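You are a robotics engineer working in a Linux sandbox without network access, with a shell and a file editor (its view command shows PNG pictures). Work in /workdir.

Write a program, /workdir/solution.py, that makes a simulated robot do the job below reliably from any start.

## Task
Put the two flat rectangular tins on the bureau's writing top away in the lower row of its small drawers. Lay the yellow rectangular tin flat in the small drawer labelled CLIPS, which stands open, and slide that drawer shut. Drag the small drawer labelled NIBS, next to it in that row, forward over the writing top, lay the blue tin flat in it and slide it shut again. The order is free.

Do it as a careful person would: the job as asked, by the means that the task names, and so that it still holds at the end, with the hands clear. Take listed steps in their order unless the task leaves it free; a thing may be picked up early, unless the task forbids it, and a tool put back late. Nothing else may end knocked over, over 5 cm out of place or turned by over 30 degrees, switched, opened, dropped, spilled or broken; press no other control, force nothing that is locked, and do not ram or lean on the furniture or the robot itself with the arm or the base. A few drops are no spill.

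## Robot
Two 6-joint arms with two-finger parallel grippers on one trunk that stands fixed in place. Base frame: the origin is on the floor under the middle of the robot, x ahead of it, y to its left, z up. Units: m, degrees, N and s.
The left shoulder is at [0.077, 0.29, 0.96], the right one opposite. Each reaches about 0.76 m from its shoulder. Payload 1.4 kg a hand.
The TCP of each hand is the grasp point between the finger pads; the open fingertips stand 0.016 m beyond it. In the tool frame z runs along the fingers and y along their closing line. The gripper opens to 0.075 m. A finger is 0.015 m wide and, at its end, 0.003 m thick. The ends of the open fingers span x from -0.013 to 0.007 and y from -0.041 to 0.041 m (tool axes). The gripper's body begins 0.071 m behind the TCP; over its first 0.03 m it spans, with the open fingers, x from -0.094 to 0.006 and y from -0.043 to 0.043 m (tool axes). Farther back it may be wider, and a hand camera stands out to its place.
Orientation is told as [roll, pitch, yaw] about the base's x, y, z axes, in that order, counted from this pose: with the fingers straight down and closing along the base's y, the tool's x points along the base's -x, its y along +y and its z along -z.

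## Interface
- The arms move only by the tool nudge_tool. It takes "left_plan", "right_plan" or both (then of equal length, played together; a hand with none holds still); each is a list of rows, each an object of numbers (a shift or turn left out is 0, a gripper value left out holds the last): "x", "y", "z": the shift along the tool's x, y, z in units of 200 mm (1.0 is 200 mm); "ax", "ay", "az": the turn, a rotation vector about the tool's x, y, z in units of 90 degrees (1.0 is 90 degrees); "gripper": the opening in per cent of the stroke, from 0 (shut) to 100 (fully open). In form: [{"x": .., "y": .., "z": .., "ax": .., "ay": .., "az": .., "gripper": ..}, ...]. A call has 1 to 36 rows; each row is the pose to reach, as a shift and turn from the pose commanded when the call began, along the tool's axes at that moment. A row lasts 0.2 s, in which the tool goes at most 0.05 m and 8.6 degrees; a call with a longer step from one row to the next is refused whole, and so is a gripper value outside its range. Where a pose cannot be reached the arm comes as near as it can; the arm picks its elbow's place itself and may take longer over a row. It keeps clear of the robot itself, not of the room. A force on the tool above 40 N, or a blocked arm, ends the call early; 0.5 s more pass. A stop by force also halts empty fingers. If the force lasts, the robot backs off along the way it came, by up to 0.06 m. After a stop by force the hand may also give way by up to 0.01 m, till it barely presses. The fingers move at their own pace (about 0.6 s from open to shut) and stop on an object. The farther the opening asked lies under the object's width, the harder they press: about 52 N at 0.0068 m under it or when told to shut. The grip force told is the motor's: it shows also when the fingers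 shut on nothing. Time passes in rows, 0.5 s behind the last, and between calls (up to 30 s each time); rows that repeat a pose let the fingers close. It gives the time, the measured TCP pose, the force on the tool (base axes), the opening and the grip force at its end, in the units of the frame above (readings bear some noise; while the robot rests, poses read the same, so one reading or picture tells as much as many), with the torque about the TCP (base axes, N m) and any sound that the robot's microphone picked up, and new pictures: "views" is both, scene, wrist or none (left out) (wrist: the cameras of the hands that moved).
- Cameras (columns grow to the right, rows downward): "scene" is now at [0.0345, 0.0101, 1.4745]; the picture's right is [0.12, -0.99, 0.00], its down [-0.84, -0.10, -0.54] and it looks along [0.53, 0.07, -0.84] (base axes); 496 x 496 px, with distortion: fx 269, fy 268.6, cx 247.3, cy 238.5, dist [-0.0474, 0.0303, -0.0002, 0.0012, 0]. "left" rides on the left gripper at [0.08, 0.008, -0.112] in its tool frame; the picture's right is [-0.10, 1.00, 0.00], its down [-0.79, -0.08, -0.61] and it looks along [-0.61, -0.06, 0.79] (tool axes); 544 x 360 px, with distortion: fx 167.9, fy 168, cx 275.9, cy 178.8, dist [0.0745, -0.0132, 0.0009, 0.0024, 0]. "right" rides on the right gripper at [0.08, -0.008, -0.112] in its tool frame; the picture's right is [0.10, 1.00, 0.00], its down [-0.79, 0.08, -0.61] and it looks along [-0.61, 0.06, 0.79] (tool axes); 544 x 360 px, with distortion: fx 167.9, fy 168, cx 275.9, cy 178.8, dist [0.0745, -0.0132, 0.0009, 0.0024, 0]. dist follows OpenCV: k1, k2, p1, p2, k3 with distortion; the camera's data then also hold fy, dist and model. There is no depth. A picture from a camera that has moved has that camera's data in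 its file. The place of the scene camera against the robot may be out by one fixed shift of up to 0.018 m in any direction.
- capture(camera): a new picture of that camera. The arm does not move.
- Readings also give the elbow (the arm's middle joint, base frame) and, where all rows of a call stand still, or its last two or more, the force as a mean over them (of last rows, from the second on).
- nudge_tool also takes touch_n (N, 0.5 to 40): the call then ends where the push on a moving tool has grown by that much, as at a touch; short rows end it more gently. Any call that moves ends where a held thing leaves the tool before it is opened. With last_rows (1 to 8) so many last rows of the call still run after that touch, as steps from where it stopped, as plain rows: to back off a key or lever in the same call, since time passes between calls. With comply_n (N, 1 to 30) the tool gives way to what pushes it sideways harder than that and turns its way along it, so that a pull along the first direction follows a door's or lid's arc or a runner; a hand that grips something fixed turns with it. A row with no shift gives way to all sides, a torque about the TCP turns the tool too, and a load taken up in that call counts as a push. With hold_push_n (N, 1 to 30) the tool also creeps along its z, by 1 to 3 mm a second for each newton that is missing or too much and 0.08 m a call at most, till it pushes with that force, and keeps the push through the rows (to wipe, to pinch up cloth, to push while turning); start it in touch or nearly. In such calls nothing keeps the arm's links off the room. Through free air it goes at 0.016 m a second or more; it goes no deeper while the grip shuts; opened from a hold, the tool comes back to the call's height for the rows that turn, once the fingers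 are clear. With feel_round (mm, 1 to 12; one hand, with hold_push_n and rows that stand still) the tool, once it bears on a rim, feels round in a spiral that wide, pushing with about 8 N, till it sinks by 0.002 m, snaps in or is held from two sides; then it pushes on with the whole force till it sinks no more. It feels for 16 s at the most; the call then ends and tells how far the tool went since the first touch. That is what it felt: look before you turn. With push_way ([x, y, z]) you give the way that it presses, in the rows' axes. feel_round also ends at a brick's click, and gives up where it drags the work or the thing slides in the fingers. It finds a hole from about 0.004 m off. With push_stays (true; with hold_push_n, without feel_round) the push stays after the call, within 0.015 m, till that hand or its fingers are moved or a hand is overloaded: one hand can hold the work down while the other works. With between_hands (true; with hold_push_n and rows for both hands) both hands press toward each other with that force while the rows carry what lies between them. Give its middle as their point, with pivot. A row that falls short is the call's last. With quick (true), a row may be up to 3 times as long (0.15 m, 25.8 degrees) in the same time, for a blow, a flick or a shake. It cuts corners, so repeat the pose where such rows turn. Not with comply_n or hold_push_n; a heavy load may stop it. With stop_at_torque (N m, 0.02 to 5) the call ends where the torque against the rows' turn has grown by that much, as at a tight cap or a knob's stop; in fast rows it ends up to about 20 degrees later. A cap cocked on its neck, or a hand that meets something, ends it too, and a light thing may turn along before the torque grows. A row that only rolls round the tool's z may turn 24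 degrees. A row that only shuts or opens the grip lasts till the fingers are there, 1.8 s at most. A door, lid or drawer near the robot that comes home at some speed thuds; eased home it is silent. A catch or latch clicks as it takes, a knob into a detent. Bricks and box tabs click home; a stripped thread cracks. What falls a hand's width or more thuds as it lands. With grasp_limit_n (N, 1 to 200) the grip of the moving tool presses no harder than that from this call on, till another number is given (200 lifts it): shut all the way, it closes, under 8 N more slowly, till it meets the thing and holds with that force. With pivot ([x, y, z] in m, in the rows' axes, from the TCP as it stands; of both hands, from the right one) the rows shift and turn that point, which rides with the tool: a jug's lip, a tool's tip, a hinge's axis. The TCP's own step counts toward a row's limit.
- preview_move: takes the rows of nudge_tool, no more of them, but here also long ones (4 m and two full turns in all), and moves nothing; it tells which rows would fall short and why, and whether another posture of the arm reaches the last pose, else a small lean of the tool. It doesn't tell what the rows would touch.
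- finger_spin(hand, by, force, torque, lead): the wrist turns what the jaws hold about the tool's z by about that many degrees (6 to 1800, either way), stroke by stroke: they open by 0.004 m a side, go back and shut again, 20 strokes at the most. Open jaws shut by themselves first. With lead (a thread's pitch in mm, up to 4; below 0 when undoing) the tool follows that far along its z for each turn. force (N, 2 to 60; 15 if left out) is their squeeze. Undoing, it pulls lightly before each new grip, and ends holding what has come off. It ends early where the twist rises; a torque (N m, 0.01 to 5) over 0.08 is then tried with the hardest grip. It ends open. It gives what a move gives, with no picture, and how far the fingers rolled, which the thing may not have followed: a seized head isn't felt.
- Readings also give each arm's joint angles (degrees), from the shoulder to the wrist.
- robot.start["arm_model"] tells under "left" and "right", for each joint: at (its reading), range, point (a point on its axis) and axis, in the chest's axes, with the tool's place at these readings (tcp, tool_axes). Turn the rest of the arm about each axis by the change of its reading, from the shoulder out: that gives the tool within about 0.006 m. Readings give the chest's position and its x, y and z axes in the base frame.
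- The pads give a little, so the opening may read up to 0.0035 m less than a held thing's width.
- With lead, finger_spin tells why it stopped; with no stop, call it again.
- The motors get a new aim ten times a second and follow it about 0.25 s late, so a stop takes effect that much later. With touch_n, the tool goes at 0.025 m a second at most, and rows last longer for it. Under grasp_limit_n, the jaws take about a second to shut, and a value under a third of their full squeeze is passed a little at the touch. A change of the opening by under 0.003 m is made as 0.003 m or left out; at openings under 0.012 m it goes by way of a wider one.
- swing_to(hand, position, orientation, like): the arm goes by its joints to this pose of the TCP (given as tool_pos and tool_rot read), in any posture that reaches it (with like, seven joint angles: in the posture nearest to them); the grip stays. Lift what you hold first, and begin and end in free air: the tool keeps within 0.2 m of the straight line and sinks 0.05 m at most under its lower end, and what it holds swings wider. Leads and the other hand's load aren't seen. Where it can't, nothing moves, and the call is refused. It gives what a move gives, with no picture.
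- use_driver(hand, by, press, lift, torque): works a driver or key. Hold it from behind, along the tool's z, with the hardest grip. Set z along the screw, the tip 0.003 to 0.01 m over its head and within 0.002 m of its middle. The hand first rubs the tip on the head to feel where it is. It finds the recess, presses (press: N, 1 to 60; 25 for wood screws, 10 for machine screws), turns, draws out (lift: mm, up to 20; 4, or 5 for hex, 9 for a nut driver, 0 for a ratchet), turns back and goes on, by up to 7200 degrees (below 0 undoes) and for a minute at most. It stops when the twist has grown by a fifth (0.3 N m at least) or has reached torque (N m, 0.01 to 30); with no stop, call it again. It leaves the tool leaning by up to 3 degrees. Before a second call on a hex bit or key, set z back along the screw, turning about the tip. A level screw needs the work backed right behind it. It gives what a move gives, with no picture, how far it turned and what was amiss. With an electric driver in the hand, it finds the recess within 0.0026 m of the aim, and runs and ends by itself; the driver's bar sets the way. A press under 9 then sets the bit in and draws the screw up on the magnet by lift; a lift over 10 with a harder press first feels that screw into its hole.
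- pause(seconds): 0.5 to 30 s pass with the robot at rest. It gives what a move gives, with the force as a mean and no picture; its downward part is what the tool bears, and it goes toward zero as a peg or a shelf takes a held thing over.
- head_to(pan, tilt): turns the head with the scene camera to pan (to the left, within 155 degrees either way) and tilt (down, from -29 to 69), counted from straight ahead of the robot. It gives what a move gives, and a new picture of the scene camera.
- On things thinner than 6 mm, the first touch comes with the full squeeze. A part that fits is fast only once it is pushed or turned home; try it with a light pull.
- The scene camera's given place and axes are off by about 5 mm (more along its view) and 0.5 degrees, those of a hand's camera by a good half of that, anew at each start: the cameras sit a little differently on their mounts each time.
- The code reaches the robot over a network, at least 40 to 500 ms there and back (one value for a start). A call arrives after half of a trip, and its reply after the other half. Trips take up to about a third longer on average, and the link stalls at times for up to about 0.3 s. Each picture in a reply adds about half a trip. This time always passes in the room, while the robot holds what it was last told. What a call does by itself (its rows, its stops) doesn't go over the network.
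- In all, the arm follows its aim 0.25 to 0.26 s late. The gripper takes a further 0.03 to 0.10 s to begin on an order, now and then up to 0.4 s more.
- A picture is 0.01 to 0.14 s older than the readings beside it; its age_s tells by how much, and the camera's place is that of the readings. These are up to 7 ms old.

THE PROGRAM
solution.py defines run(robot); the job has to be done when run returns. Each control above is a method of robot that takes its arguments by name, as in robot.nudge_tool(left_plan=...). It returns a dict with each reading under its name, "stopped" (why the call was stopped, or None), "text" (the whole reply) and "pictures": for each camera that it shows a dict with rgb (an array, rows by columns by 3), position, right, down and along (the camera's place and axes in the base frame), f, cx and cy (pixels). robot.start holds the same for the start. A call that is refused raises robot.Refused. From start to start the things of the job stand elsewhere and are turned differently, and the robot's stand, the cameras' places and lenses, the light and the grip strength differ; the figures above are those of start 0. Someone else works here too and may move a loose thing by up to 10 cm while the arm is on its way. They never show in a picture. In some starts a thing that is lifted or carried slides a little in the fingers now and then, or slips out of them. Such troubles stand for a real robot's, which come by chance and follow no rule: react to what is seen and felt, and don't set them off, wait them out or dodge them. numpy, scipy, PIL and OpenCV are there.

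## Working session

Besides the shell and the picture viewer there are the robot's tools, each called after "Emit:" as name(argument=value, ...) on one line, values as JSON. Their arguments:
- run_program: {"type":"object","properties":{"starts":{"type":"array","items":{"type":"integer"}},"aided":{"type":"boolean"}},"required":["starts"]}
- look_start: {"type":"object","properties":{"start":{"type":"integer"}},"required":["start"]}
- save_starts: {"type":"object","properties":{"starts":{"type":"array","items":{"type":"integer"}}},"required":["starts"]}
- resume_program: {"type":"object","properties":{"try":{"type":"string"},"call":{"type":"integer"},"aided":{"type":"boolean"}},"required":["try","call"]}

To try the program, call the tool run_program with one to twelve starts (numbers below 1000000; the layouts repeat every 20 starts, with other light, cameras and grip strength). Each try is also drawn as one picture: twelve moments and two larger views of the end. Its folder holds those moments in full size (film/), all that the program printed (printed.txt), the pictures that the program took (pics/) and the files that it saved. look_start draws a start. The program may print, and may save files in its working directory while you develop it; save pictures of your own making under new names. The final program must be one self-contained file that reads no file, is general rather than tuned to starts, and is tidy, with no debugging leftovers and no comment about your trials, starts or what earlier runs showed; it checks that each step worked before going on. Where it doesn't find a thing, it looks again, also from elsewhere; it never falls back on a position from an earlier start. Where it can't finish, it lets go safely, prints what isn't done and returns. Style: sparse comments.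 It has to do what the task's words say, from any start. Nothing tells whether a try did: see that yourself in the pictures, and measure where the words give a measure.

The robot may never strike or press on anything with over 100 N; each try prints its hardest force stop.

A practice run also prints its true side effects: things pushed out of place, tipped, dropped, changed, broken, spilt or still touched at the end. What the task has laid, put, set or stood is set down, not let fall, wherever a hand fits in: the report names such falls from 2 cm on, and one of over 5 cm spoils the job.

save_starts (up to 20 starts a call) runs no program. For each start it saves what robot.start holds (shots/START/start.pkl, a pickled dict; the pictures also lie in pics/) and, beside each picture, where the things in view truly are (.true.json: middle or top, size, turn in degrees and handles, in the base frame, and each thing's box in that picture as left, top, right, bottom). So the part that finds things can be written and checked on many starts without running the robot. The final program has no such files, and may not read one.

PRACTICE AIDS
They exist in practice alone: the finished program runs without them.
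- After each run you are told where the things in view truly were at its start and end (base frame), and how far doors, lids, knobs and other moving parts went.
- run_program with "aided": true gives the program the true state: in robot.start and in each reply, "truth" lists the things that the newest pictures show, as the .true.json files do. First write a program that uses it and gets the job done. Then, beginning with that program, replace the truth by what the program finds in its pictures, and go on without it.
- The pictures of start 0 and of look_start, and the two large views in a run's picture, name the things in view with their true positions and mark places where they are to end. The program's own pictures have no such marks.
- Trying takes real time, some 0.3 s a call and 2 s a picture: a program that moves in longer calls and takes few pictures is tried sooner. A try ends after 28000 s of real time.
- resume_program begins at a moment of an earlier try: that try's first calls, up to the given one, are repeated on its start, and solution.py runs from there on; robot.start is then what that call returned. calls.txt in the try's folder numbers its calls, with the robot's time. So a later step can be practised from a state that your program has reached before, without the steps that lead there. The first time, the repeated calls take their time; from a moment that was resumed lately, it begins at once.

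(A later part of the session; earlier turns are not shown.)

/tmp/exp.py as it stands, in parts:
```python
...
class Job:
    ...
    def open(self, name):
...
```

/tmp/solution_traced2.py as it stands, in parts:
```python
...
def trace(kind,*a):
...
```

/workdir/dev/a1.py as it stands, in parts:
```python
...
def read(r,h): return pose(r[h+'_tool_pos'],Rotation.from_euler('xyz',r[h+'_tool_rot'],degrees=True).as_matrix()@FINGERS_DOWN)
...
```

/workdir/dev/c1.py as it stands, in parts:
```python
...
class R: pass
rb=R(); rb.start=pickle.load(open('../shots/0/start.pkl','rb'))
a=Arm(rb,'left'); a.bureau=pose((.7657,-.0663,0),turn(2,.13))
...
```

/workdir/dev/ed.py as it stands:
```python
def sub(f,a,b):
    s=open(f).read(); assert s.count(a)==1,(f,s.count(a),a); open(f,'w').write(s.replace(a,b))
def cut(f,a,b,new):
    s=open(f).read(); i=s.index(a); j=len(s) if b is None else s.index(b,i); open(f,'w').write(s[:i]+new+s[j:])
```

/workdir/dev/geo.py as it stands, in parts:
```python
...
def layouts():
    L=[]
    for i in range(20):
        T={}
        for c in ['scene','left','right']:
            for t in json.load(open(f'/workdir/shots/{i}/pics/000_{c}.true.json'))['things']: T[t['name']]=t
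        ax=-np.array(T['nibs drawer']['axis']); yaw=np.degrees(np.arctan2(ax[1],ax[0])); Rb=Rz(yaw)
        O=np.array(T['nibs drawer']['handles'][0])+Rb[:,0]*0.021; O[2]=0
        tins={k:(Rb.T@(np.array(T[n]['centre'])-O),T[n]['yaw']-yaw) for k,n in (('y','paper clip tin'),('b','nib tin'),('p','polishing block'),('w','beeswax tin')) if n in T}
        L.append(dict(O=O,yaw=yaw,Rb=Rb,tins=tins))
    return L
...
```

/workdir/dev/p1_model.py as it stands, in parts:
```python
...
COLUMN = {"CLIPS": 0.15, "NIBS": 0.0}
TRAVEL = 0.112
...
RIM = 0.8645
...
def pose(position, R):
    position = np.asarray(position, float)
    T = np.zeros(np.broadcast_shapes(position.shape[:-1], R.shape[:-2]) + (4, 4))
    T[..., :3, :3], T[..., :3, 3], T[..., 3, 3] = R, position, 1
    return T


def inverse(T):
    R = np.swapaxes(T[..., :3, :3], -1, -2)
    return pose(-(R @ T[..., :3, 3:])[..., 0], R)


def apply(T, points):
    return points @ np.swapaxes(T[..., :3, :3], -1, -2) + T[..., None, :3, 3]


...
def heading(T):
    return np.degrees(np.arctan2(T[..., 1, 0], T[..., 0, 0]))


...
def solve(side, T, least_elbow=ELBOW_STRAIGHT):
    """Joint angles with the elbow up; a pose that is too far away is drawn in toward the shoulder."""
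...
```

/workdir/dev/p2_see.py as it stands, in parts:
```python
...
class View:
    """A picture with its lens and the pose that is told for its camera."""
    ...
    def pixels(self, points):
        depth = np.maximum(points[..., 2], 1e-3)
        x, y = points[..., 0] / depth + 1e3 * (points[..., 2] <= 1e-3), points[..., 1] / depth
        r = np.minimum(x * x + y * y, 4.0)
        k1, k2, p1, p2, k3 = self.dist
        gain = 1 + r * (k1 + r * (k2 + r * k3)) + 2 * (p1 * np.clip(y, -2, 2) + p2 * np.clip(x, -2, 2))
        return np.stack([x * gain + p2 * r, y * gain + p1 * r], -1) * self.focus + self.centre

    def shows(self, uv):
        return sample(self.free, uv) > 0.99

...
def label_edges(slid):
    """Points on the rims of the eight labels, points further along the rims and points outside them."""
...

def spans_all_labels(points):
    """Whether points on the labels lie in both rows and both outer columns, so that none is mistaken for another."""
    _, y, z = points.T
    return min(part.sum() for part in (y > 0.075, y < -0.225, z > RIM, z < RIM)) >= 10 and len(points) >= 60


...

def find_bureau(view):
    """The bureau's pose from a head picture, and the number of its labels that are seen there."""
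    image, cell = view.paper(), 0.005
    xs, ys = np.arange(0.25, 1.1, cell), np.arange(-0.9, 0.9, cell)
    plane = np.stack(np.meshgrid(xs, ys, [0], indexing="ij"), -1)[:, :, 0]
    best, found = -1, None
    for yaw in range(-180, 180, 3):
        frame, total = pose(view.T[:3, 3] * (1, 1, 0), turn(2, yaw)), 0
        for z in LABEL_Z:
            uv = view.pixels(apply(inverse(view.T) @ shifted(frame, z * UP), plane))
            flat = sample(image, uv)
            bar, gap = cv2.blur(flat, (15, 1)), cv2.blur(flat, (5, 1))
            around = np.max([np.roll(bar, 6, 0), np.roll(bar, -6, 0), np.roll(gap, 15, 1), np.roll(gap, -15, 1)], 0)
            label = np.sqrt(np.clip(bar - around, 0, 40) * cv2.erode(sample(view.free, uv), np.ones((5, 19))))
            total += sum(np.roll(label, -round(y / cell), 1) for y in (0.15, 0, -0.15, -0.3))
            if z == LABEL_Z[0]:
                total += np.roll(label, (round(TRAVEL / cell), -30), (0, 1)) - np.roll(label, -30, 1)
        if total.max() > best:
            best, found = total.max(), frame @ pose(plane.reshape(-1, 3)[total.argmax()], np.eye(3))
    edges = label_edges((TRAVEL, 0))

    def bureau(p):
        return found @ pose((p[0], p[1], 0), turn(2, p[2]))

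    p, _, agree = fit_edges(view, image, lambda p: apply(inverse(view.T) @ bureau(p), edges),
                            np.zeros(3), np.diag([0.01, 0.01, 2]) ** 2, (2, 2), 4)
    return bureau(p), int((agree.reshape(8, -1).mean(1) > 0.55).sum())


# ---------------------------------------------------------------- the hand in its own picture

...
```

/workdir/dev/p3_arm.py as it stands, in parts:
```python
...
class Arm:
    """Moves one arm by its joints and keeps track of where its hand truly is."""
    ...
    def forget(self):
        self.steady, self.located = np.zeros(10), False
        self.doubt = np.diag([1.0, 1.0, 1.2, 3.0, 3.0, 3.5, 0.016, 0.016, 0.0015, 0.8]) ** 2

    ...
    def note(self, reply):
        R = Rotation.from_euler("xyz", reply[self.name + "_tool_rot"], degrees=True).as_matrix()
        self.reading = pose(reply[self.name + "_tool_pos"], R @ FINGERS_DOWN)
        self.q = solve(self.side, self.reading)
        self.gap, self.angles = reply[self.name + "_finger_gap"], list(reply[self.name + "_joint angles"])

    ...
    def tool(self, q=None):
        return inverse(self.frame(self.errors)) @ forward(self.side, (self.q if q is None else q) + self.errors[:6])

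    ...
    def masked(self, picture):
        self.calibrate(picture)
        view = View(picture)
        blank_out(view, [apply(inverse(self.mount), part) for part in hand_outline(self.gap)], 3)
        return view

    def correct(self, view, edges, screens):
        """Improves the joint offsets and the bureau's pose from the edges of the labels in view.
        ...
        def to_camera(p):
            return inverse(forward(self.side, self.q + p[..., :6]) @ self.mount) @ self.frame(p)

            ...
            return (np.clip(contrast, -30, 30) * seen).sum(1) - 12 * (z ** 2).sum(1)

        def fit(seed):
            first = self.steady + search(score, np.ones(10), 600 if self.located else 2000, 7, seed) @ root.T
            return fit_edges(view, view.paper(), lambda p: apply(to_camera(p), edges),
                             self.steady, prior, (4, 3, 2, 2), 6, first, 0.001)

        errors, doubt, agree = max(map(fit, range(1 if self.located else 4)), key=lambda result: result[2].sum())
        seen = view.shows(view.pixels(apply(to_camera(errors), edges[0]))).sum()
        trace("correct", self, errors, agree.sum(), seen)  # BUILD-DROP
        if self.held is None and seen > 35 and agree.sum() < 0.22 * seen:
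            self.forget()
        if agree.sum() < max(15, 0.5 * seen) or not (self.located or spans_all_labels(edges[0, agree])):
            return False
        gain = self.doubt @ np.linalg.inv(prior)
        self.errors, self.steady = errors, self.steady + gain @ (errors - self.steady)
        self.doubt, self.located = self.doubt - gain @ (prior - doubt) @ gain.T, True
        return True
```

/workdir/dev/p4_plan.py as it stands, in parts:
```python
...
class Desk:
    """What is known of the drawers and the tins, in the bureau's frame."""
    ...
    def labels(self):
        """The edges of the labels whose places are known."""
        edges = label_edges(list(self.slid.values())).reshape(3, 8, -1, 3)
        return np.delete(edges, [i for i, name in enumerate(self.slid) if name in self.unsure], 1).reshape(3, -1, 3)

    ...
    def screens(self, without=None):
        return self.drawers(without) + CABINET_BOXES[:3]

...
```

View /workdir/runs/038_start126/film.png

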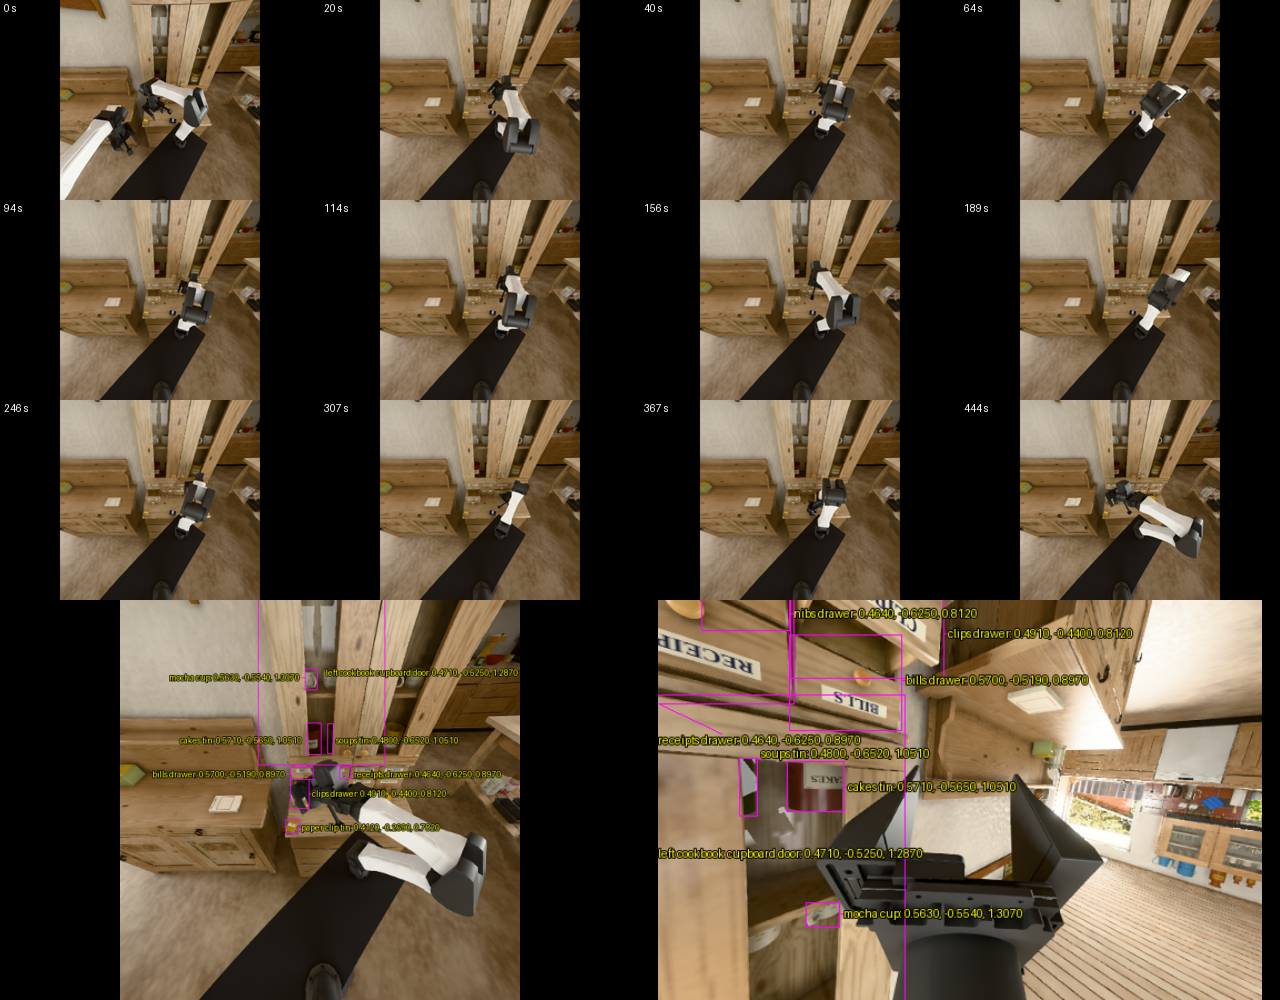

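```bash
cd /workdir/runs/038_start126; ls pics | head -30; head -20 calls.txt | cut -c1-200
```

```text
000_left.json
000_left.png
000_right.json
000_right.png
000_scene.json
000_scene.png
004_scene.json
004_scene.png
007_right.json
007_right.png
010_right.json
010_right.png
012_right.json
012_right.png
015_right.json
015_right.png
018_right.json
018_right.png
021_right.json
021_right.png
024_right.json
024_right.png
027_right.json
027_right.png
030_right.json
030_right.png
033_right.json
033_right.png
035_right.json
035_right.png
1 4.9 s nudge_tool
2 8.5 s nudge_tool
3 9.6 s head_to
4 14.6 s nudge_tool
5 14.7 s capture
6 19.7 s nudge_tool
7 19.8 s capture
8 24.4 s nudge_tool
9 24.4 s capture
10 29.1 s nudge_tool
11 29.1 s capture
12 34.6 s nudge_tool
13 34.7 s capture
14 40.0 s nudge_tool
15 40.1 s capture
16 46.1 s nudge_tool
17 46.1 s capture
18 51.2 s nudge_tool
19 51.3 s capture
20 57.6 s nudge_tool
```

```bash
cd /workdir/dev; cat > v1.py <<'E'
import json,sys,cv2
from p2_see import *
def load(p):
    d=json.load(open(p+'.json')); d['rgb']=cv2.imread(p+'.png')[...,::-1]; return d
if __name__=='__main__':
    v=View(load(sys.argv[1]))
    B,n=find_bureau(v); print(B[:2,3],heading(B),n)
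    im=cv2.resize(cv2.imread(sys.argv[1]+'.png'),None,fx=2.4,fy=2.4,interpolation=cv2.INTER_CUBIC)
    for u in v.pixels(apply(inverse(v.T)@B,label_edges((TRAVEL,0))[0])): cv2.circle(im,tuple(((u+.5)*2.4).astype(int).tolist()),1,(0,0,255),-1)
    cv2.imwrite('/tmp/m.png',im[:800])
E
python3 v1.py ../runs/038_start126/pics/004_scene
```

```text
[ 0.32165579 -0.69576564] -44.27017012056 4
```

View /tmp/m.png

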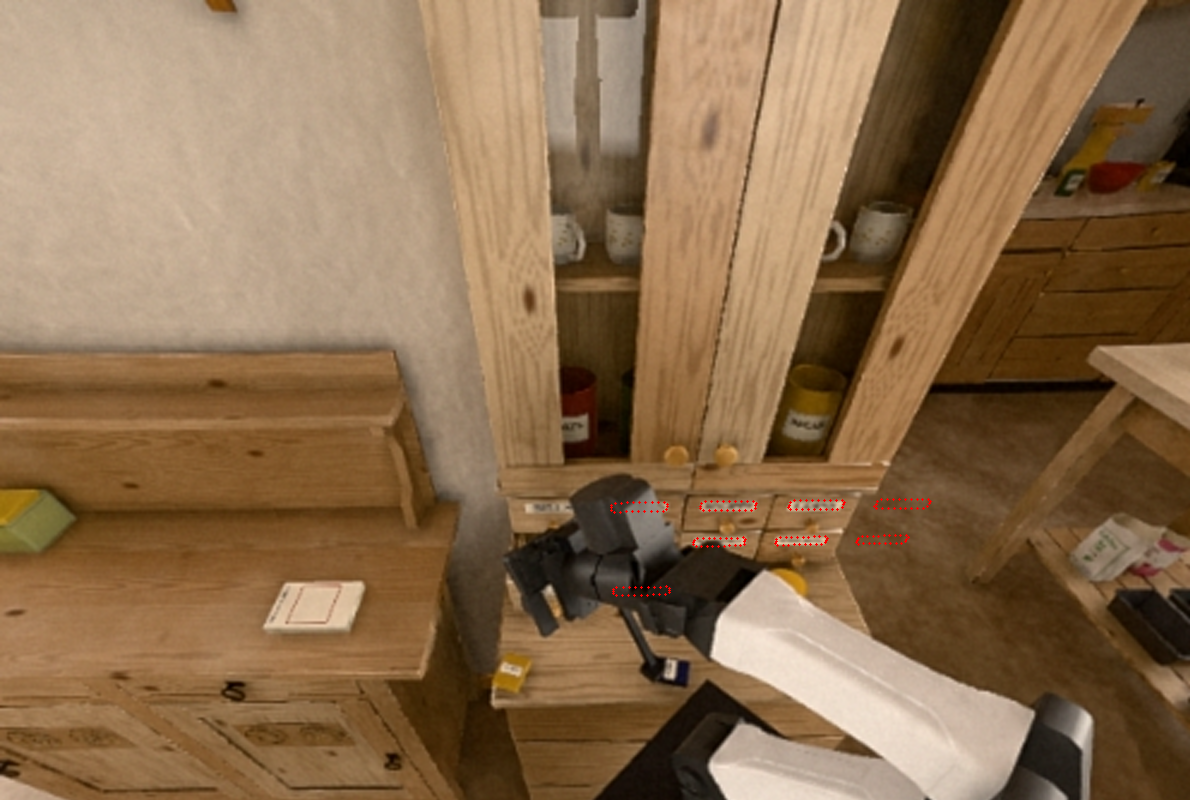

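```bash
cd /workdir/dev; cat > v2.py <<'E'
import glob,re,geo,sys
from v1 import *
import p2_see
src=open('p2_see.py').read()
f=src[src.index('def find_bureau'):src.index('# ---------------------------------------------------------------- the hand in')]
f=re.sub(r'return bureau\(p\), .*','return bureau(p), agree.reshape(8, -1).mean(1)',f)
exec(f)
Ls=geo.layouts(); seen=set(); rows=[]
for d in sorted(glob.glob('../runs/*_start*'))[::-1]:
    s=int(d.split('start')[-1])
    ps=[p[:-4] for p in sorted(glob.glob(d+'/pics/*_scene.png')) if not p.endswith('000_scene.png') and int(p.split('/')[-1][:3])<9]
    if s in seen or not ps or int(d.split('/')[-1][:3])<12: continue
    seen.add(s)
    for p in ps:
        B,a=find_bureau(View(load(p))); L=Ls[s%20]
        e=(B[:3,3]-L['O'])@L['Rb']
        rows.append((s%20,s,p[-9:-6],'%4.0f %4.0f'%tuple(e[:2]*1000),' '.join('%3.0f'%(100*x) for x in a[:4]),' '.join('%3.0f'%(100*x) for x in a[4:])))
for r in sorted(rows): print(*r,sep=' | ')
E
time python3 v2.py
```

```text
0 | 40 | 004 |  -13   -7 | 100 100  96  96 | 100 100 100 100
0 | 60 | 004 |  -14   -6 |  83 100  88  71 |  96 100 100  83
0 | 100 | 004 |  -31   12 |  88 100  96  79 |  88  96 100  75
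0 | 120 | 004 |  -23    7 |  88 100  71  62 | 100 100  79  67
1 | 1 | 004 |   -2    4 |  21  29  92 100 |  58  58 100 100
1 | 41 | 004 |    1  -14 |  12  29  50  46 |  54  50  83  71
1 | 41 | 006 |    1    6 |  96 100  62  62 | 100 100 100  96
1 | 61 | 004 |  -20    9 |  12   0  96  83 |  71  17 100  92
1 | 101 | 004 |  -25   -2 |   8  17  62  58 |  67  54  71  71
1 | 121 | 004 |    1   -9 |   8   0  83  96 | 100  33 100 100
2 | 2 | 004 |    8    0 | 100 100 100  96 | 100 100 100 100
2 | 102 | 004 |   -2    9 | 100 100  83  88 | 100 100 100 100
2 | 122 | 004 |  -27   -2 |  96 100  92  75 | 100 100 100  75
3 | 3 | 004 |   -4   -7 |  71  71  79  67 |  67  79  75  67
3 | 63 | 004 |    1   -6 | 100 100 100  96 | 100 100 100 100
3 | 103 | 004 |   -7   20 |  83 100  92  75 | 100 100 100  96
3 | 123 | 004 |  -23   -7 |  75 100  71  42 |  96 100  71  67
4 | 24 | 004 |  -10    8 | 100 100 100  96 | 100 100 100 100
4 | 64 | 004 |   12  -12 |  75  67  79  67 |  67  79  75  67
4 | 104 | 004 |   -6   -3 | 100 100  88 100 | 100 100 100 100
4 | 124 | 004 |  -26   -6 |  75  67  75  62 |  67  71  75  75
5 | 5 | 004 |   -5    5 | 100 100 100 100 | 100 100 100 100
5 | 105 | 004 |  -20    1 |  92 100 100  75 |  88 100 100  75
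5 | 125 | 004 |   10   -6 |  96 100  83 100 | 100 100 100 100
6 | 6 | 004 |  -12   15 |  17  21  88  62 |  50  58 100  67
6 | 106 | 004 |   -1  -12 |  17  33  62  62 |  54  25  79  67
6 | 126 | 004 |    5 -151 |   4  71 100  12 |  42 100 100   0
7 | 27 | 004 |   -8   26 |  67  25  29  50 |  67  67  75  67
7 | 67 | 004 |   -0   11 |  83  46  54 100 | 100 100 100 100
7 | 107 | 004 |  -10    7 |  88  42  58  58 | 100 100 100  79
7 | 127 | 004 |    6    1 |  83  46  62 100 | 100  92 100  96
8 | 28 | 004 |  -71 -352 |  12   4  21   8 |  21   4  25   4
8 | 28 | 007 |   -9  -14 |  54  96  92  62 |  83 100 100  92
8 | 68 | 004 |  -45 -341 |  17   8   4  29 |  17   8  42  21
8 | 68 | 006 |  -14   -7 |  46 100 100  62 |  88 100 100  83
8 | 88 | 004 |  479 -385 |  42  12  25   0 |  21  17  12   0
8 | 88 | 007 |    4   10 |  71 100  96  54 |  96 100 100 100
8 | 108 | 004 |  -43 -351 |  12  21   8  29 |   8  12  38  25
8 | 108 | 006 |    2   -4 |  88 100 100  62 | 100 100 100 100
8 | 128 | 004 |  -11 -348 |  12   4   8  25 |   4  29  25  21
8 | 128 | 007 |  -20   -7 |  71 100 100  79 | 100 100 100 100
9 | 29 | 004 |  -10    6 | 100 100 100 100 | 100 100 100 100
9 | 109 | 004 |   -0   -8 |  75  67  75  62 |  67  75  75  75
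9 | 129 | 004 |    3    2 | 100 100 100  96 | 100 100 100 100
10 | 30 | 004 |   -8   15 |  67 100  92  62 | 100 100 100  71
10 | 50 | 004 |  -12    3 | 100 100  96  96 | 100 100 100 100
10 | 110 | 004 |   -5    3 | 100 100 100 100 | 100 100 100 100
11 | 31 | 004 |  -25    4 |  50  71  50  50 | 100  75  75  67
11 | 111 | 004 |  -10  -13 |  67  67  62  58 |  71  79  75  67
12 | 12 | 004 |    4    6 |  96 100  92 100 | 100 100 100 100
12 | 52 | 004 |   -9    0 | 100 100  88 100 | 100 100 100 100
12 | 112 | 004 |    1   -2 |  75  71  75  62 |  71  71  71  75
13 | 33 | 004 |    1   10 |  92 100  96 100 | 100 100 100 100
13 | 53 | 004 |   -6  -17 |  71  71  75  62 |  67  75  71  71
13 | 113 | 004 |    1  -11 | 100 100 100  96 | 100 100 100 100
14 | 34 | 004 |   -9   -8 | 100 100 100  96 | 100 100 100  96
14 | 114 | 004 |  -37    1 |  67  71  62  54 |  75  75  79  75
15 | 15 | 004 |    5   -4 |  75  67  71  67 |  67  75  75  71
15 | 115 | 004 |   -9  -19 |  75  62  67  67 |  79  79  79  75
16 | 36 | 004 |   -7   -2 |  88 100 100  79 |  92 100 100  92
16 | 76 | 004 |  -15    0 |  92 100 100 100 | 100 100 100  96
16 | 116 | 004 |  -23  -14 |  71 100  58  50 | 100  88  71  71
17 | 37 | 004 |  -15   18 | 100 100 100  96 | 100 100 100 100
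17 | 77 | 004 |   -6   -5 |  96 100 100  92 | 100 100 100 100
17 | 117 | 004 |   -2  -18 |  71  67  67  71 |  67  75  71  71
18 | 38 | 004 |   -2  -15 |  71  67  67  67 |  67  71  79  75
18 | 78 | 004 |    2   12 |  96 100  88  96 | 100 100 100 100
18 | 118 | 004 |   -9    0 | 100 100  92 100 | 100 100 100 100
19 | 19 | 004 |   50 -349 |   0  21  17  17 |   4   0   4   4
19 | 19 | 007 |  -14  -10 |  42  96 100  33 |  79  96 100  75
19 | 59 | 004 |   14 -340 |  25  21   8  33 |   0   4  21  17
19 | 59 | 006 |  -17   -3 |  54  92 100  29 |  92  96 100  71
19 | 79 | 004 |  -15    2 |  67  54   4  83 |  79  79   8  12
19 | 119 | 004 |   59 -344 |  21   8   0  25 |  17  17   8  29
19 | 119 | 007 |   -2   -7 |  58  92  96  29 |  83 100 100  67
real	1m16.297s
user	1m14.247s
sys	0m1.602s
```

```bash
cd /workdir/dev; cat > v3.py <<'E'
import glob,re,geo,sys,pickle
from v1 import *
import p3_arm
from p4_plan import *
np.set_printoptions(suppress=True,linewidth=200,precision=1)
class R: pass
def start_of(d):
    rb=R(); rb.start={'pictures':{h:load(d+'/pics/000_'+h) for h in('left','right')}}
    import b1
    s0=pickle.load(open('../shots/0/start.pkl','rb'))
    for k,v in s0.items():
        if k!='pictures': rb.start[k]=v
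    return rb,s0
def arm_for(d,h):
    rb,s0=start_of(d)
    a=Arm.__new__(Arm); a.robot=rb; a.name=h; a.side=1 if h=='left' else -1; a.note(s0)
    told=inverse(a.reading)@View(s0['pictures'][h]).T
    a.forget(); a.errors,a.held=a.steady,None; a.mount=a.told_mount=told; a.mount_fit=0.
    a.lens=a.masked(rb.start['pictures'][h]); return a
def put(a,pic):
    a.reading=View(pic).T@inverse(a.told_mount); a.q=solve(a.side,a.reading); return a.masked(pic)
if __name__=='__main__':
    d='../runs/038_start126'; a=arm_for(d,'right'); a.bureau=find_bureau(View(load(d+'/pics/004_scene')))[0]
    desk=Desk()
    orig=p3_arm.spans_all_labels
    def spy(points):
        global P; P=points; _,y,z=points.T
        print([int(((abs(y-c)<.06)&((z>RIM)==u)).sum()) for u in(0,1) for c in(.15,0,-.15,-.3)]); return orig(points)
    p3_arm.spans_all_labels=spy
    for n in('007','010','012','015','018','021'):
        v=put(a,load(d+f'/pics/{n}_right')); ok=a.correct(v,desk.labels(),desk.screens()); print(n,ok,a.errors*([1]*6+[1000]*3+[1]))
        if ok: break
    im=cv2.resize(cv2.imread(d+f'/pics/{n}_right.png'),None,fx=2,fy=2,interpolation=cv2.INTER_CUBIC)
    for pts,c in((desk.labels()[0],(0,0,255)),(P,(0,255,0))):
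        for u in v.pixels(apply(inverse(a.tool()@a.mount),pts)): cv2.circle(im,tuple(((u+.5)*2).astype(int).tolist()),2,c,-1)
    cv2.imwrite('/tmp/m.png',im)
E
python3 v3.py
```

```text
007 False [0. 0. 0. 0. 0. 0. 0. 0. 0. 0.]
010 False [0. 0. 0. 0. 0. 0. 0. 0. 0. 0.]
012 False [0. 0. 0. 0. 0. 0. 0. 0. 0. 0.]
015 False [0. 0. 0. 0. 0. 0. 0. 0. 0. 0.]
[0, 24, 5, 2, 16, 18, 7, 4]
018 False [0. 0. 0. 0. 0. 0. 0. 0. 0. 0.]
021 False [0. 0. 0. 0. 0. 0. 0. 0. 0. 0.]
```

View /tmp/m.png

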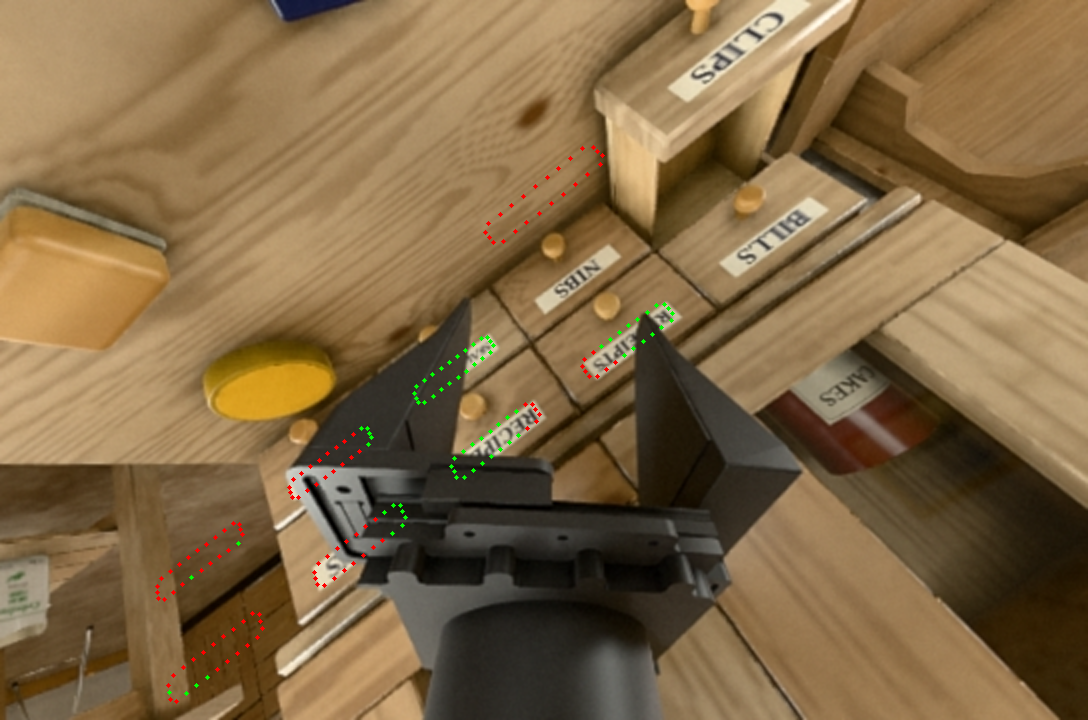

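```bash
cd /workdir/dev; cat > v4.py <<'E'
from v3 import *
Ls=geo.layouts(); seen=set(); rows=[]
last=[None]
def spy(points):
    _,y,z=points.T
    last[0]=[int(((abs(y-c)<.06)&((z>RIM)==u)).sum()) for u in(0,1) for c in(.15,0,-.15,-.3)]; return False
p3_arm.spans_all_labels=spy
part=int(sys.argv[1])
for d in sorted(glob.glob('../runs/*_start*'))[::-1]:
    s=int(d.split('start')[-1]); r=int(d.split('/')[-1][:3])
    if s in seen or r<28 or r in(31,32,33,35,36) or s==126 or s%2!=part: continue
    seen.add(s); L=Ls[s%20]
    for h in('left','right'):
        ps=[p[:-4] for p in sorted(glob.glob(d+f'/pics/*_{h}.png'))][1:2]
        for p in ps:
            a=arm_for(d,h); o=[]
            for sh in(0,.15,-.15):
                a.forget(); a.errors=a.steady; a.bureau=pose(L['O']+L['Rb']@(-.008,sh+.006,0),L['Rb']); last[0]=None
                desk=Desk()
                if int(p.split('/')[-1][:3])>12: desk.unsure.update(COLUMN)
                a.correct(put(a,load(p)),desk.labels(),desk.screens()); o.append(last[0])
            print('%2d'%(s%20),s,p.split('/')[-1],*o,flush=True)
E
(python3 v4.py 0 > /tmp/a0 & python3 v4.py 1 > /tmp/a1; wait); sort /tmp/a0 /tmp/a1
```

```text
 0 120 007_left [24, 23, 24, 24, 21, 15, 20, 24] [0, 0, 24, 24, 0, 21, 15, 19] [4, 16, 24, 3, 15, 19, 24, 0]
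 0 120 084_right [0, 0, 0, 24, 22, 5, 0, 22] [0, 0, 3, 0, 3, 16, 5, 0] [0, 0, 24, 1, 5, 0, 22, 0]
 1 121 007_right [24, 11, 24, 24, 24, 0, 24, 24] [1, 1, 11, 24, 0, 24, 0, 24] [0, 11, 24, 0, 0, 24, 24, 0]
 1 61 007_right [24, 16, 0, 10, 10, 8, 0, 12] None None
 2 102 007_right [24, 22, 24, 24, 10, 13, 15, 24] [1, 0, 22, 24, 0, 10, 13, 15] [3, 24, 24, 1, 13, 15, 24, 0]
 2 122 006_right [24, 20, 24, 24, 8, 13, 17, 24] [1, 0, 20, 24, 0, 8, 13, 17] [3, 24, 24, 0, 13, 17, 24, 0]
 3 103 007_left [24, 12, 24, 24, 24, 7, 15, 24] [1, 0, 12, 24, 0, 24, 7, 15] [0, 16, 24, 2, 7, 15, 24, 6]
 3 103 102_right [0, 0, 0, 24, 24, 0, 0, 24] None [0, 0, 24, 0, 0, 0, 23, 0]
 3 123 007_right [24, 8, 7, 24, 18, 13, 0, 24] None [0, 7, 24, 0, 13, 0, 24, 0]
 3 123 011_left [24, 20, 24, 24, 24, 12, 8, 24] [1, 0, 22, 24, 0, 24, 12, 8] [6, 13, 24, 0, 12, 8, 24, 1]
 3 63 007_right [21, 0, 0, 24, 20, 5, 5, 24] None [0, 0, 24, 1, 5, 5, 24, 0]
 3 63 015_left [0, 0, 24, 24, 22, 17, 24, 24] [0, 0, 24, 24, 0, 22, 17, 24] [0, 0, 24, 4, 17, 24, 24, 4]
 4 124 007_left [24, 20, 24, 24, 24, 6, 24, 24] [0, 0, 20, 24, 0, 24, 7, 24] [2, 24, 24, 5, 7, 24, 24, 0]
 4 124 103_right [0, 0, 0, 22, 15, 2, 0, 21] [0, 0, 8, 0, 4, 15, 2, 0] [0, 0, 22, 0, 2, 0, 21, 0]
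 5 105 007_right [24, 14, 0, 18, 9, 10, 0, 24] [11, 14, 0, 13, 0, 9, 0, 13] [0, 0, 18, 3, 10, 0, 24, 0]
 5 105 011_left [24, 20, 24, 24, 24, 16, 0, 15] [1, 1, 21, 24, 3, 21, 16, 0] None
 5 125 007_right [24, 14, 0, 11, 9, 6, 0, 13] None [0, 0, 11, 5, 7, 0, 13, 1]
 5 125 011_left [24, 19, 24, 24, 23, 12, 0, 19] [0, 0, 23, 24, 0, 23, 12, 0] None
 6 106 007_right [24, 18, 0, 0, 6, 19, 0, 10] None None
 7 127 007_right [24, 8, 24, 24, 24, 0, 0, 24] None [0, 21, 24, 0, 0, 0, 24, 12]
 8 128 010_right [24, 10, 15, 0, 19, 0, 0, 3] None None
 8 88 010_right [24, 14, 11, 0, 19, 0, 0, 11] None None
 9 129 007_left [24, 10, 24, 24, 24, 1, 24, 24] [0, 0, 10, 24, 0, 24, 1, 24] [0, 14, 24, 5, 1, 24, 24, 2]
 9 129 110_right [0, 0, 18, 24, 21, 11, 11, 21] [0, 0, 0, 18, 1, 21, 11, 11] [0, 0, 24, 5, 11, 11, 20, 0]
10 110 007_left [24, 20, 24, 24, 24, 6, 0, 18] [0, 0, 23, 24, 0, 24, 6, 0] None
10 110 132_right [0, 0, 0, 24, 15, 0, 0, 16] None [0, 0, 24, 0, 0, 0, 16, 0]
11 111 006_left [24, 6, 1, 19, 21, 15, 0, 7] None None
12 112 007_right [24, 24, 24, 24, 24, 24, 22, 24] [1, 2, 24, 24, 0, 24, 24, 22] [3, 24, 24, 0, 24, 22, 24, 0]
12 112 015_left [0, 0, 24, 24, 24, 15, 8, 24] [0, 0, 23, 24, 0, 24, 14, 8] [0, 0, 24, 1, 15, 8, 24, 0]
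13 113 007_right [24, 9, 0, 18, 14, 7, 0, 16] None [0, 0, 18, 5, 7, 0, 16, 0]
13 113 011_left [24, 16, 24, 24, 21, 10, 0, 13] [1, 1, 18, 24, 3, 20, 10, 0] [7, 13, 24, 1, 10, 0, 13, 1]
14 114 006_right [24, 14, 24, 24, 3, 14, 16, 24] None [2, 24, 24, 0, 14, 16, 24, 3]
15 115 007_left [24, 12, 24, 24, 24, 9, 20, 24] [0, 1, 14, 24, 0, 24, 9, 20] [1, 15, 24, 7, 9, 20, 24, 9]
16 116 007_right [24, 14, 0, 19, 9, 2, 0, 20] None [0, 0, 19, 1, 2, 0, 20, 0]
16 116 011_left [24, 21, 24, 24, 22, 12, 0, 19] [0, 0, 21, 24, 0, 22, 12, 0] [5, 14, 24, 0, 12, 0, 19, 1]
17 117 007_right [24, 14, 0, 17, 9, 7, 0, 16] None [0, 0, 17, 0, 7, 0, 16, 0]
17 117 011_left [24, 21, 24, 24, 24, 10, 0, 16] [1, 0, 23, 24, 0, 24, 10, 0] None
18 118 007_left [24, 20, 24, 24, 24, 10, 0, 10] [0, 1, 24, 24, 3, 21, 10, 0] None
18 118 100_right [0, 0, 0, 24, 13, 1, 0, 24] None [0, 0, 24, 2, 1, 0, 23, 0]
19 119 010_right [24, 24, 16, 24, 3, 24, 0, 24] None [0, 16, 24, 4, 21, 0, 24, 0]
19 59 009_right [24, 19, 12, 12, 0, 7, 2, 6] None None
19 79 007_right [24, 24, 15, 24, 0, 24, 0, 24] None [0, 15, 24, 3, 24, 0, 24, 0]
```

```bash
cd /workdir/dev; python3 - <<'E'
from ed import *
sub('p2_see.py','''def spans_all_labels(points):
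    """Whether points on the labels lie in both rows and both outer columns, so that none is mistaken for another."""
    _, y, z = points.T
    return min(part.sum() for part in (y > 0.075, y < -0.225, z > RIM, z < RIM)) >= 10 and len(points) >= 60
''','''def spans_all_labels(points, seen, found):
    """Whether the labels' rims are found in both rows and both outer columns, so that none is mistaken for another."""
    _, y, z = points.T
    return found.sum() >= 60 and all(found[part].sum() >= max(10, 0.6 * seen[part].sum())
                                     for part in (y > 0.075, y < -0.225, z > RIM, z < RIM))
''')
sub('p3_arm.py','''        seen = view.shows(view.pixels(apply(to_camera(errors), edges[0]))).sum()
        trace("correct", self, errors, agree.sum(), seen)  # BUILD-DROP
        if self.held is None and seen > 35 and agree.sum() < 0.22 * seen:
            self.forget()
        if agree.sum() < max(15, 0.5 * seen) or not (self.located or spans_all_labels(edges[0, agree])):
            return False
''','''        seen = view.shows(view.pixels(apply(to_camera(errors), edges[0])))
        trace("correct", self, errors, agree.sum(), seen.sum())  # BUILD-DROP
        if self.held is None and seen.sum() > 35 and agree.sum() < 0.22 * seen.sum():
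            self.forget()
        if agree.sum() < max(15, 0.5 * seen.sum()) or not (self.located or spans_all_labels(edges[0], seen, agree)):
            return False
''')
s=open('v4.py').read()
s=s.replace('''def spy(points):
    _,y,z=points.T
    last[0]=[int(((abs(y-c)<.06)&((z>RIM)==u)).sum()) for u in(0,1) for c in(.15,0,-.15,-.3)]; return False''','''orig=p3_arm.spans_all_labels
def spy(points,seen,found):
    _,y,z=points.T
    last[0]=('OK ' if orig(points,seen,found) else 'no ')+' '.join('%2d/%2d'%(found[p].sum(),seen[p].sum()) for p in(y>.075,y<-.225,z>RIM,z<RIM))+' |'; return False''')
open('v4.py','w').write(s)
E
(python3 v4.py 0 > /tmp/a0 & python3 v4.py 1 > /tmp/a1; wait); sort /tmp/a0 /tmp/a1
```

```text
 0 120 007_left OK 45/46 48/48 80/83 95/95 | no  0/48 43/46 55/83 48/96 | no 19/39  3/48 58/85 47/88 |
 0 120 084_right OK 22/24 46/48 49/55 24/24 | no  3/17  0/ 0 24/48  3/ 4 | no  5/ 7  1/28 27/35 25/48 |
 1 121 007_right OK 48/48 48/48 72/72 83/84 | no  1/17 48/48 48/48 37/77 | no  0/24  0/48 48/72 35/83 |
 1 61 007_right OK 34/34 22/22 30/32 50/51 | None None
 2 102 007_right OK 34/38 48/48 62/67 94/96 | no  1/48 39/40 38/67 47/96 | no 16/37  1/48 52/77 52/96 |
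 2 122 006_right OK 32/36 48/48 62/66 92/94 | no  1/48 41/41 38/66 45/94 | no 16/37  0/48 54/78 51/96 |
 3 103 007_left OK 48/48 48/48 70/72 84/86 | no  1/29 39/41 46/53 37/86 | no  7/29  8/48 52/72 42/86 |
 3 103 102_right OK 24/24 48/48 48/50 24/28 | None no  0/ 0  0/ 7 23/26 24/31 |
 3 123 007_right OK 42/42 48/48 55/55 63/66 | None no 13/27  0/18 37/43 31/60 |
 3 123 011_left OK 48/48 48/48 68/74 92/92 | no  1/35 32/36 44/74 47/83 | no 18/38  1/48 45/74 43/85 |
 3 63 007_right OK 41/45 48/48 54/57 45/49 | None no  5/21  1/31 34/43 25/63 |
 3 63 015_left OK 22/22 48/48 87/87 48/48 | no  0/24 48/48 63/87 48/48 | no 17/17  8/48 69/89 28/48 |
 4 124 007_left OK 48/48 48/48 78/80 92/93 | no  0/29 48/48 55/61 44/94 | no  9/32  5/42 55/74 55/96 |
 4 124 103_right OK 15/17 43/46 38/43 22/24 | no  4/19  0/ 0 21/42  8/10 | no  2/ 4  0/31 23/34 22/48 |
 5 105 007_right OK 33/34 42/43 43/46 56/57 | no 11/28 26/45 22/46 38/65 | no 10/18  3/48 34/60 21/49 |
 5 105 011_left OK 48/48 39/43 55/60 92/92 | no  4/39 24/24 40/65 47/87 | None
 5 125 007_right OK 33/34 24/26 28/31 49/53 | None no  7/ 8  6/27 21/24 16/37 |
 5 125 011_left OK 47/48 43/47 54/60 91/91 | no  0/34 24/25 35/61 47/82 | None
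 6 106 007_right OK 30/35 10/11 35/43 42/44 | None None
 7 127 007_right OK 48/48 48/48 48/50 80/84 | None no  0/25 12/45 36/49 45/90 |
 8 128 010_right no 43/44  3/ 5 22/25 49/51 | None None
 8 88 010_right OK 43/44 11/12 30/31 49/51 | None None
 9 129 007_left OK 48/48 48/48 73/76 82/87 | no  0/12 48/48 49/58 34/70 | no  1/28  7/39 51/76 43/77 |
 9 129 110_right OK 21/22 45/46 64/66 42/43 | no  1/24 29/30 44/68 18/39 | no 11/11  5/48 42/68 29/48 |
10 110 007_left OK 48/48 42/44 48/51 92/92 | no  0/39 24/24 30/54 47/87 | None
10 110 132_right no 15/17 40/42 31/37 24/24 | None no  0/ 1  0/17 16/19 24/41 |
11 111 006_left OK 45/46 26/30 43/46 50/60 | None None
12 112 007_right OK 48/48 48/48 94/95 96/96 | no  1/48 46/47 70/95 51/96 | no 27/48  0/14 70/78 51/79 |
12 112 015_left OK 24/24 48/48 71/75 48/48 | no  0/24 32/36 46/75 47/48 | no 15/15  1/48 47/75 25/48 |
13 113 007_right OK 38/39 34/35 37/40 51/54 | None no  7/ 9  5/30 23/31 23/43 |
13 113 011_left OK 45/46 37/42 44/50 88/93 | no  4/39 24/24 33/56 44/87 | no 17/34  2/48 24/52 45/85 |
14 114 006_right OK 27/30 48/48 57/61 86/91 | None no 16/39  3/48 57/79 50/96 |
15 115 007_left OK 48/48 48/48 77/81 84/90 | no  0/ 0 44/48 53/58 39/68 | no 10/34 16/48 62/81 47/87 |
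16 116 007_right OK 33/35 39/43 31/37 57/62 | None no  2/ 5  1/28 22/31 20/46 |
16 116 011_left OK 46/47 43/46 53/59 93/93 | no  0/42 24/24 34/61 45/90 | no 17/38  1/48 32/59 43/86 |
17 117 007_right OK 33/34 33/34 32/35 55/57 | None no  7/ 9  0/30 23/32 17/42 |
17 117 011_left OK 48/48 40/44 50/56 93/93 | no  1/35 24/24 34/60 48/83 | None
18 118 007_left OK 48/48 34/39 44/51 92/92 | no  3/35 24/24 34/60 49/83 | None
18 118 100_right OK 13/14 48/48 38/41 24/24 | None no  1/ 4  2/26 24/30 26/48 |
19 119 010_right OK 27/29 48/48 51/55 88/89 | None no 21/48  4/10 45/54 44/71 |
19 59 009_right no 24/28 18/21 15/27 67/70 | None None
19 79 007_right OK 24/24 48/48 48/48 87/89 | None no 24/48  3/ 5 48/48 42/70 |
```

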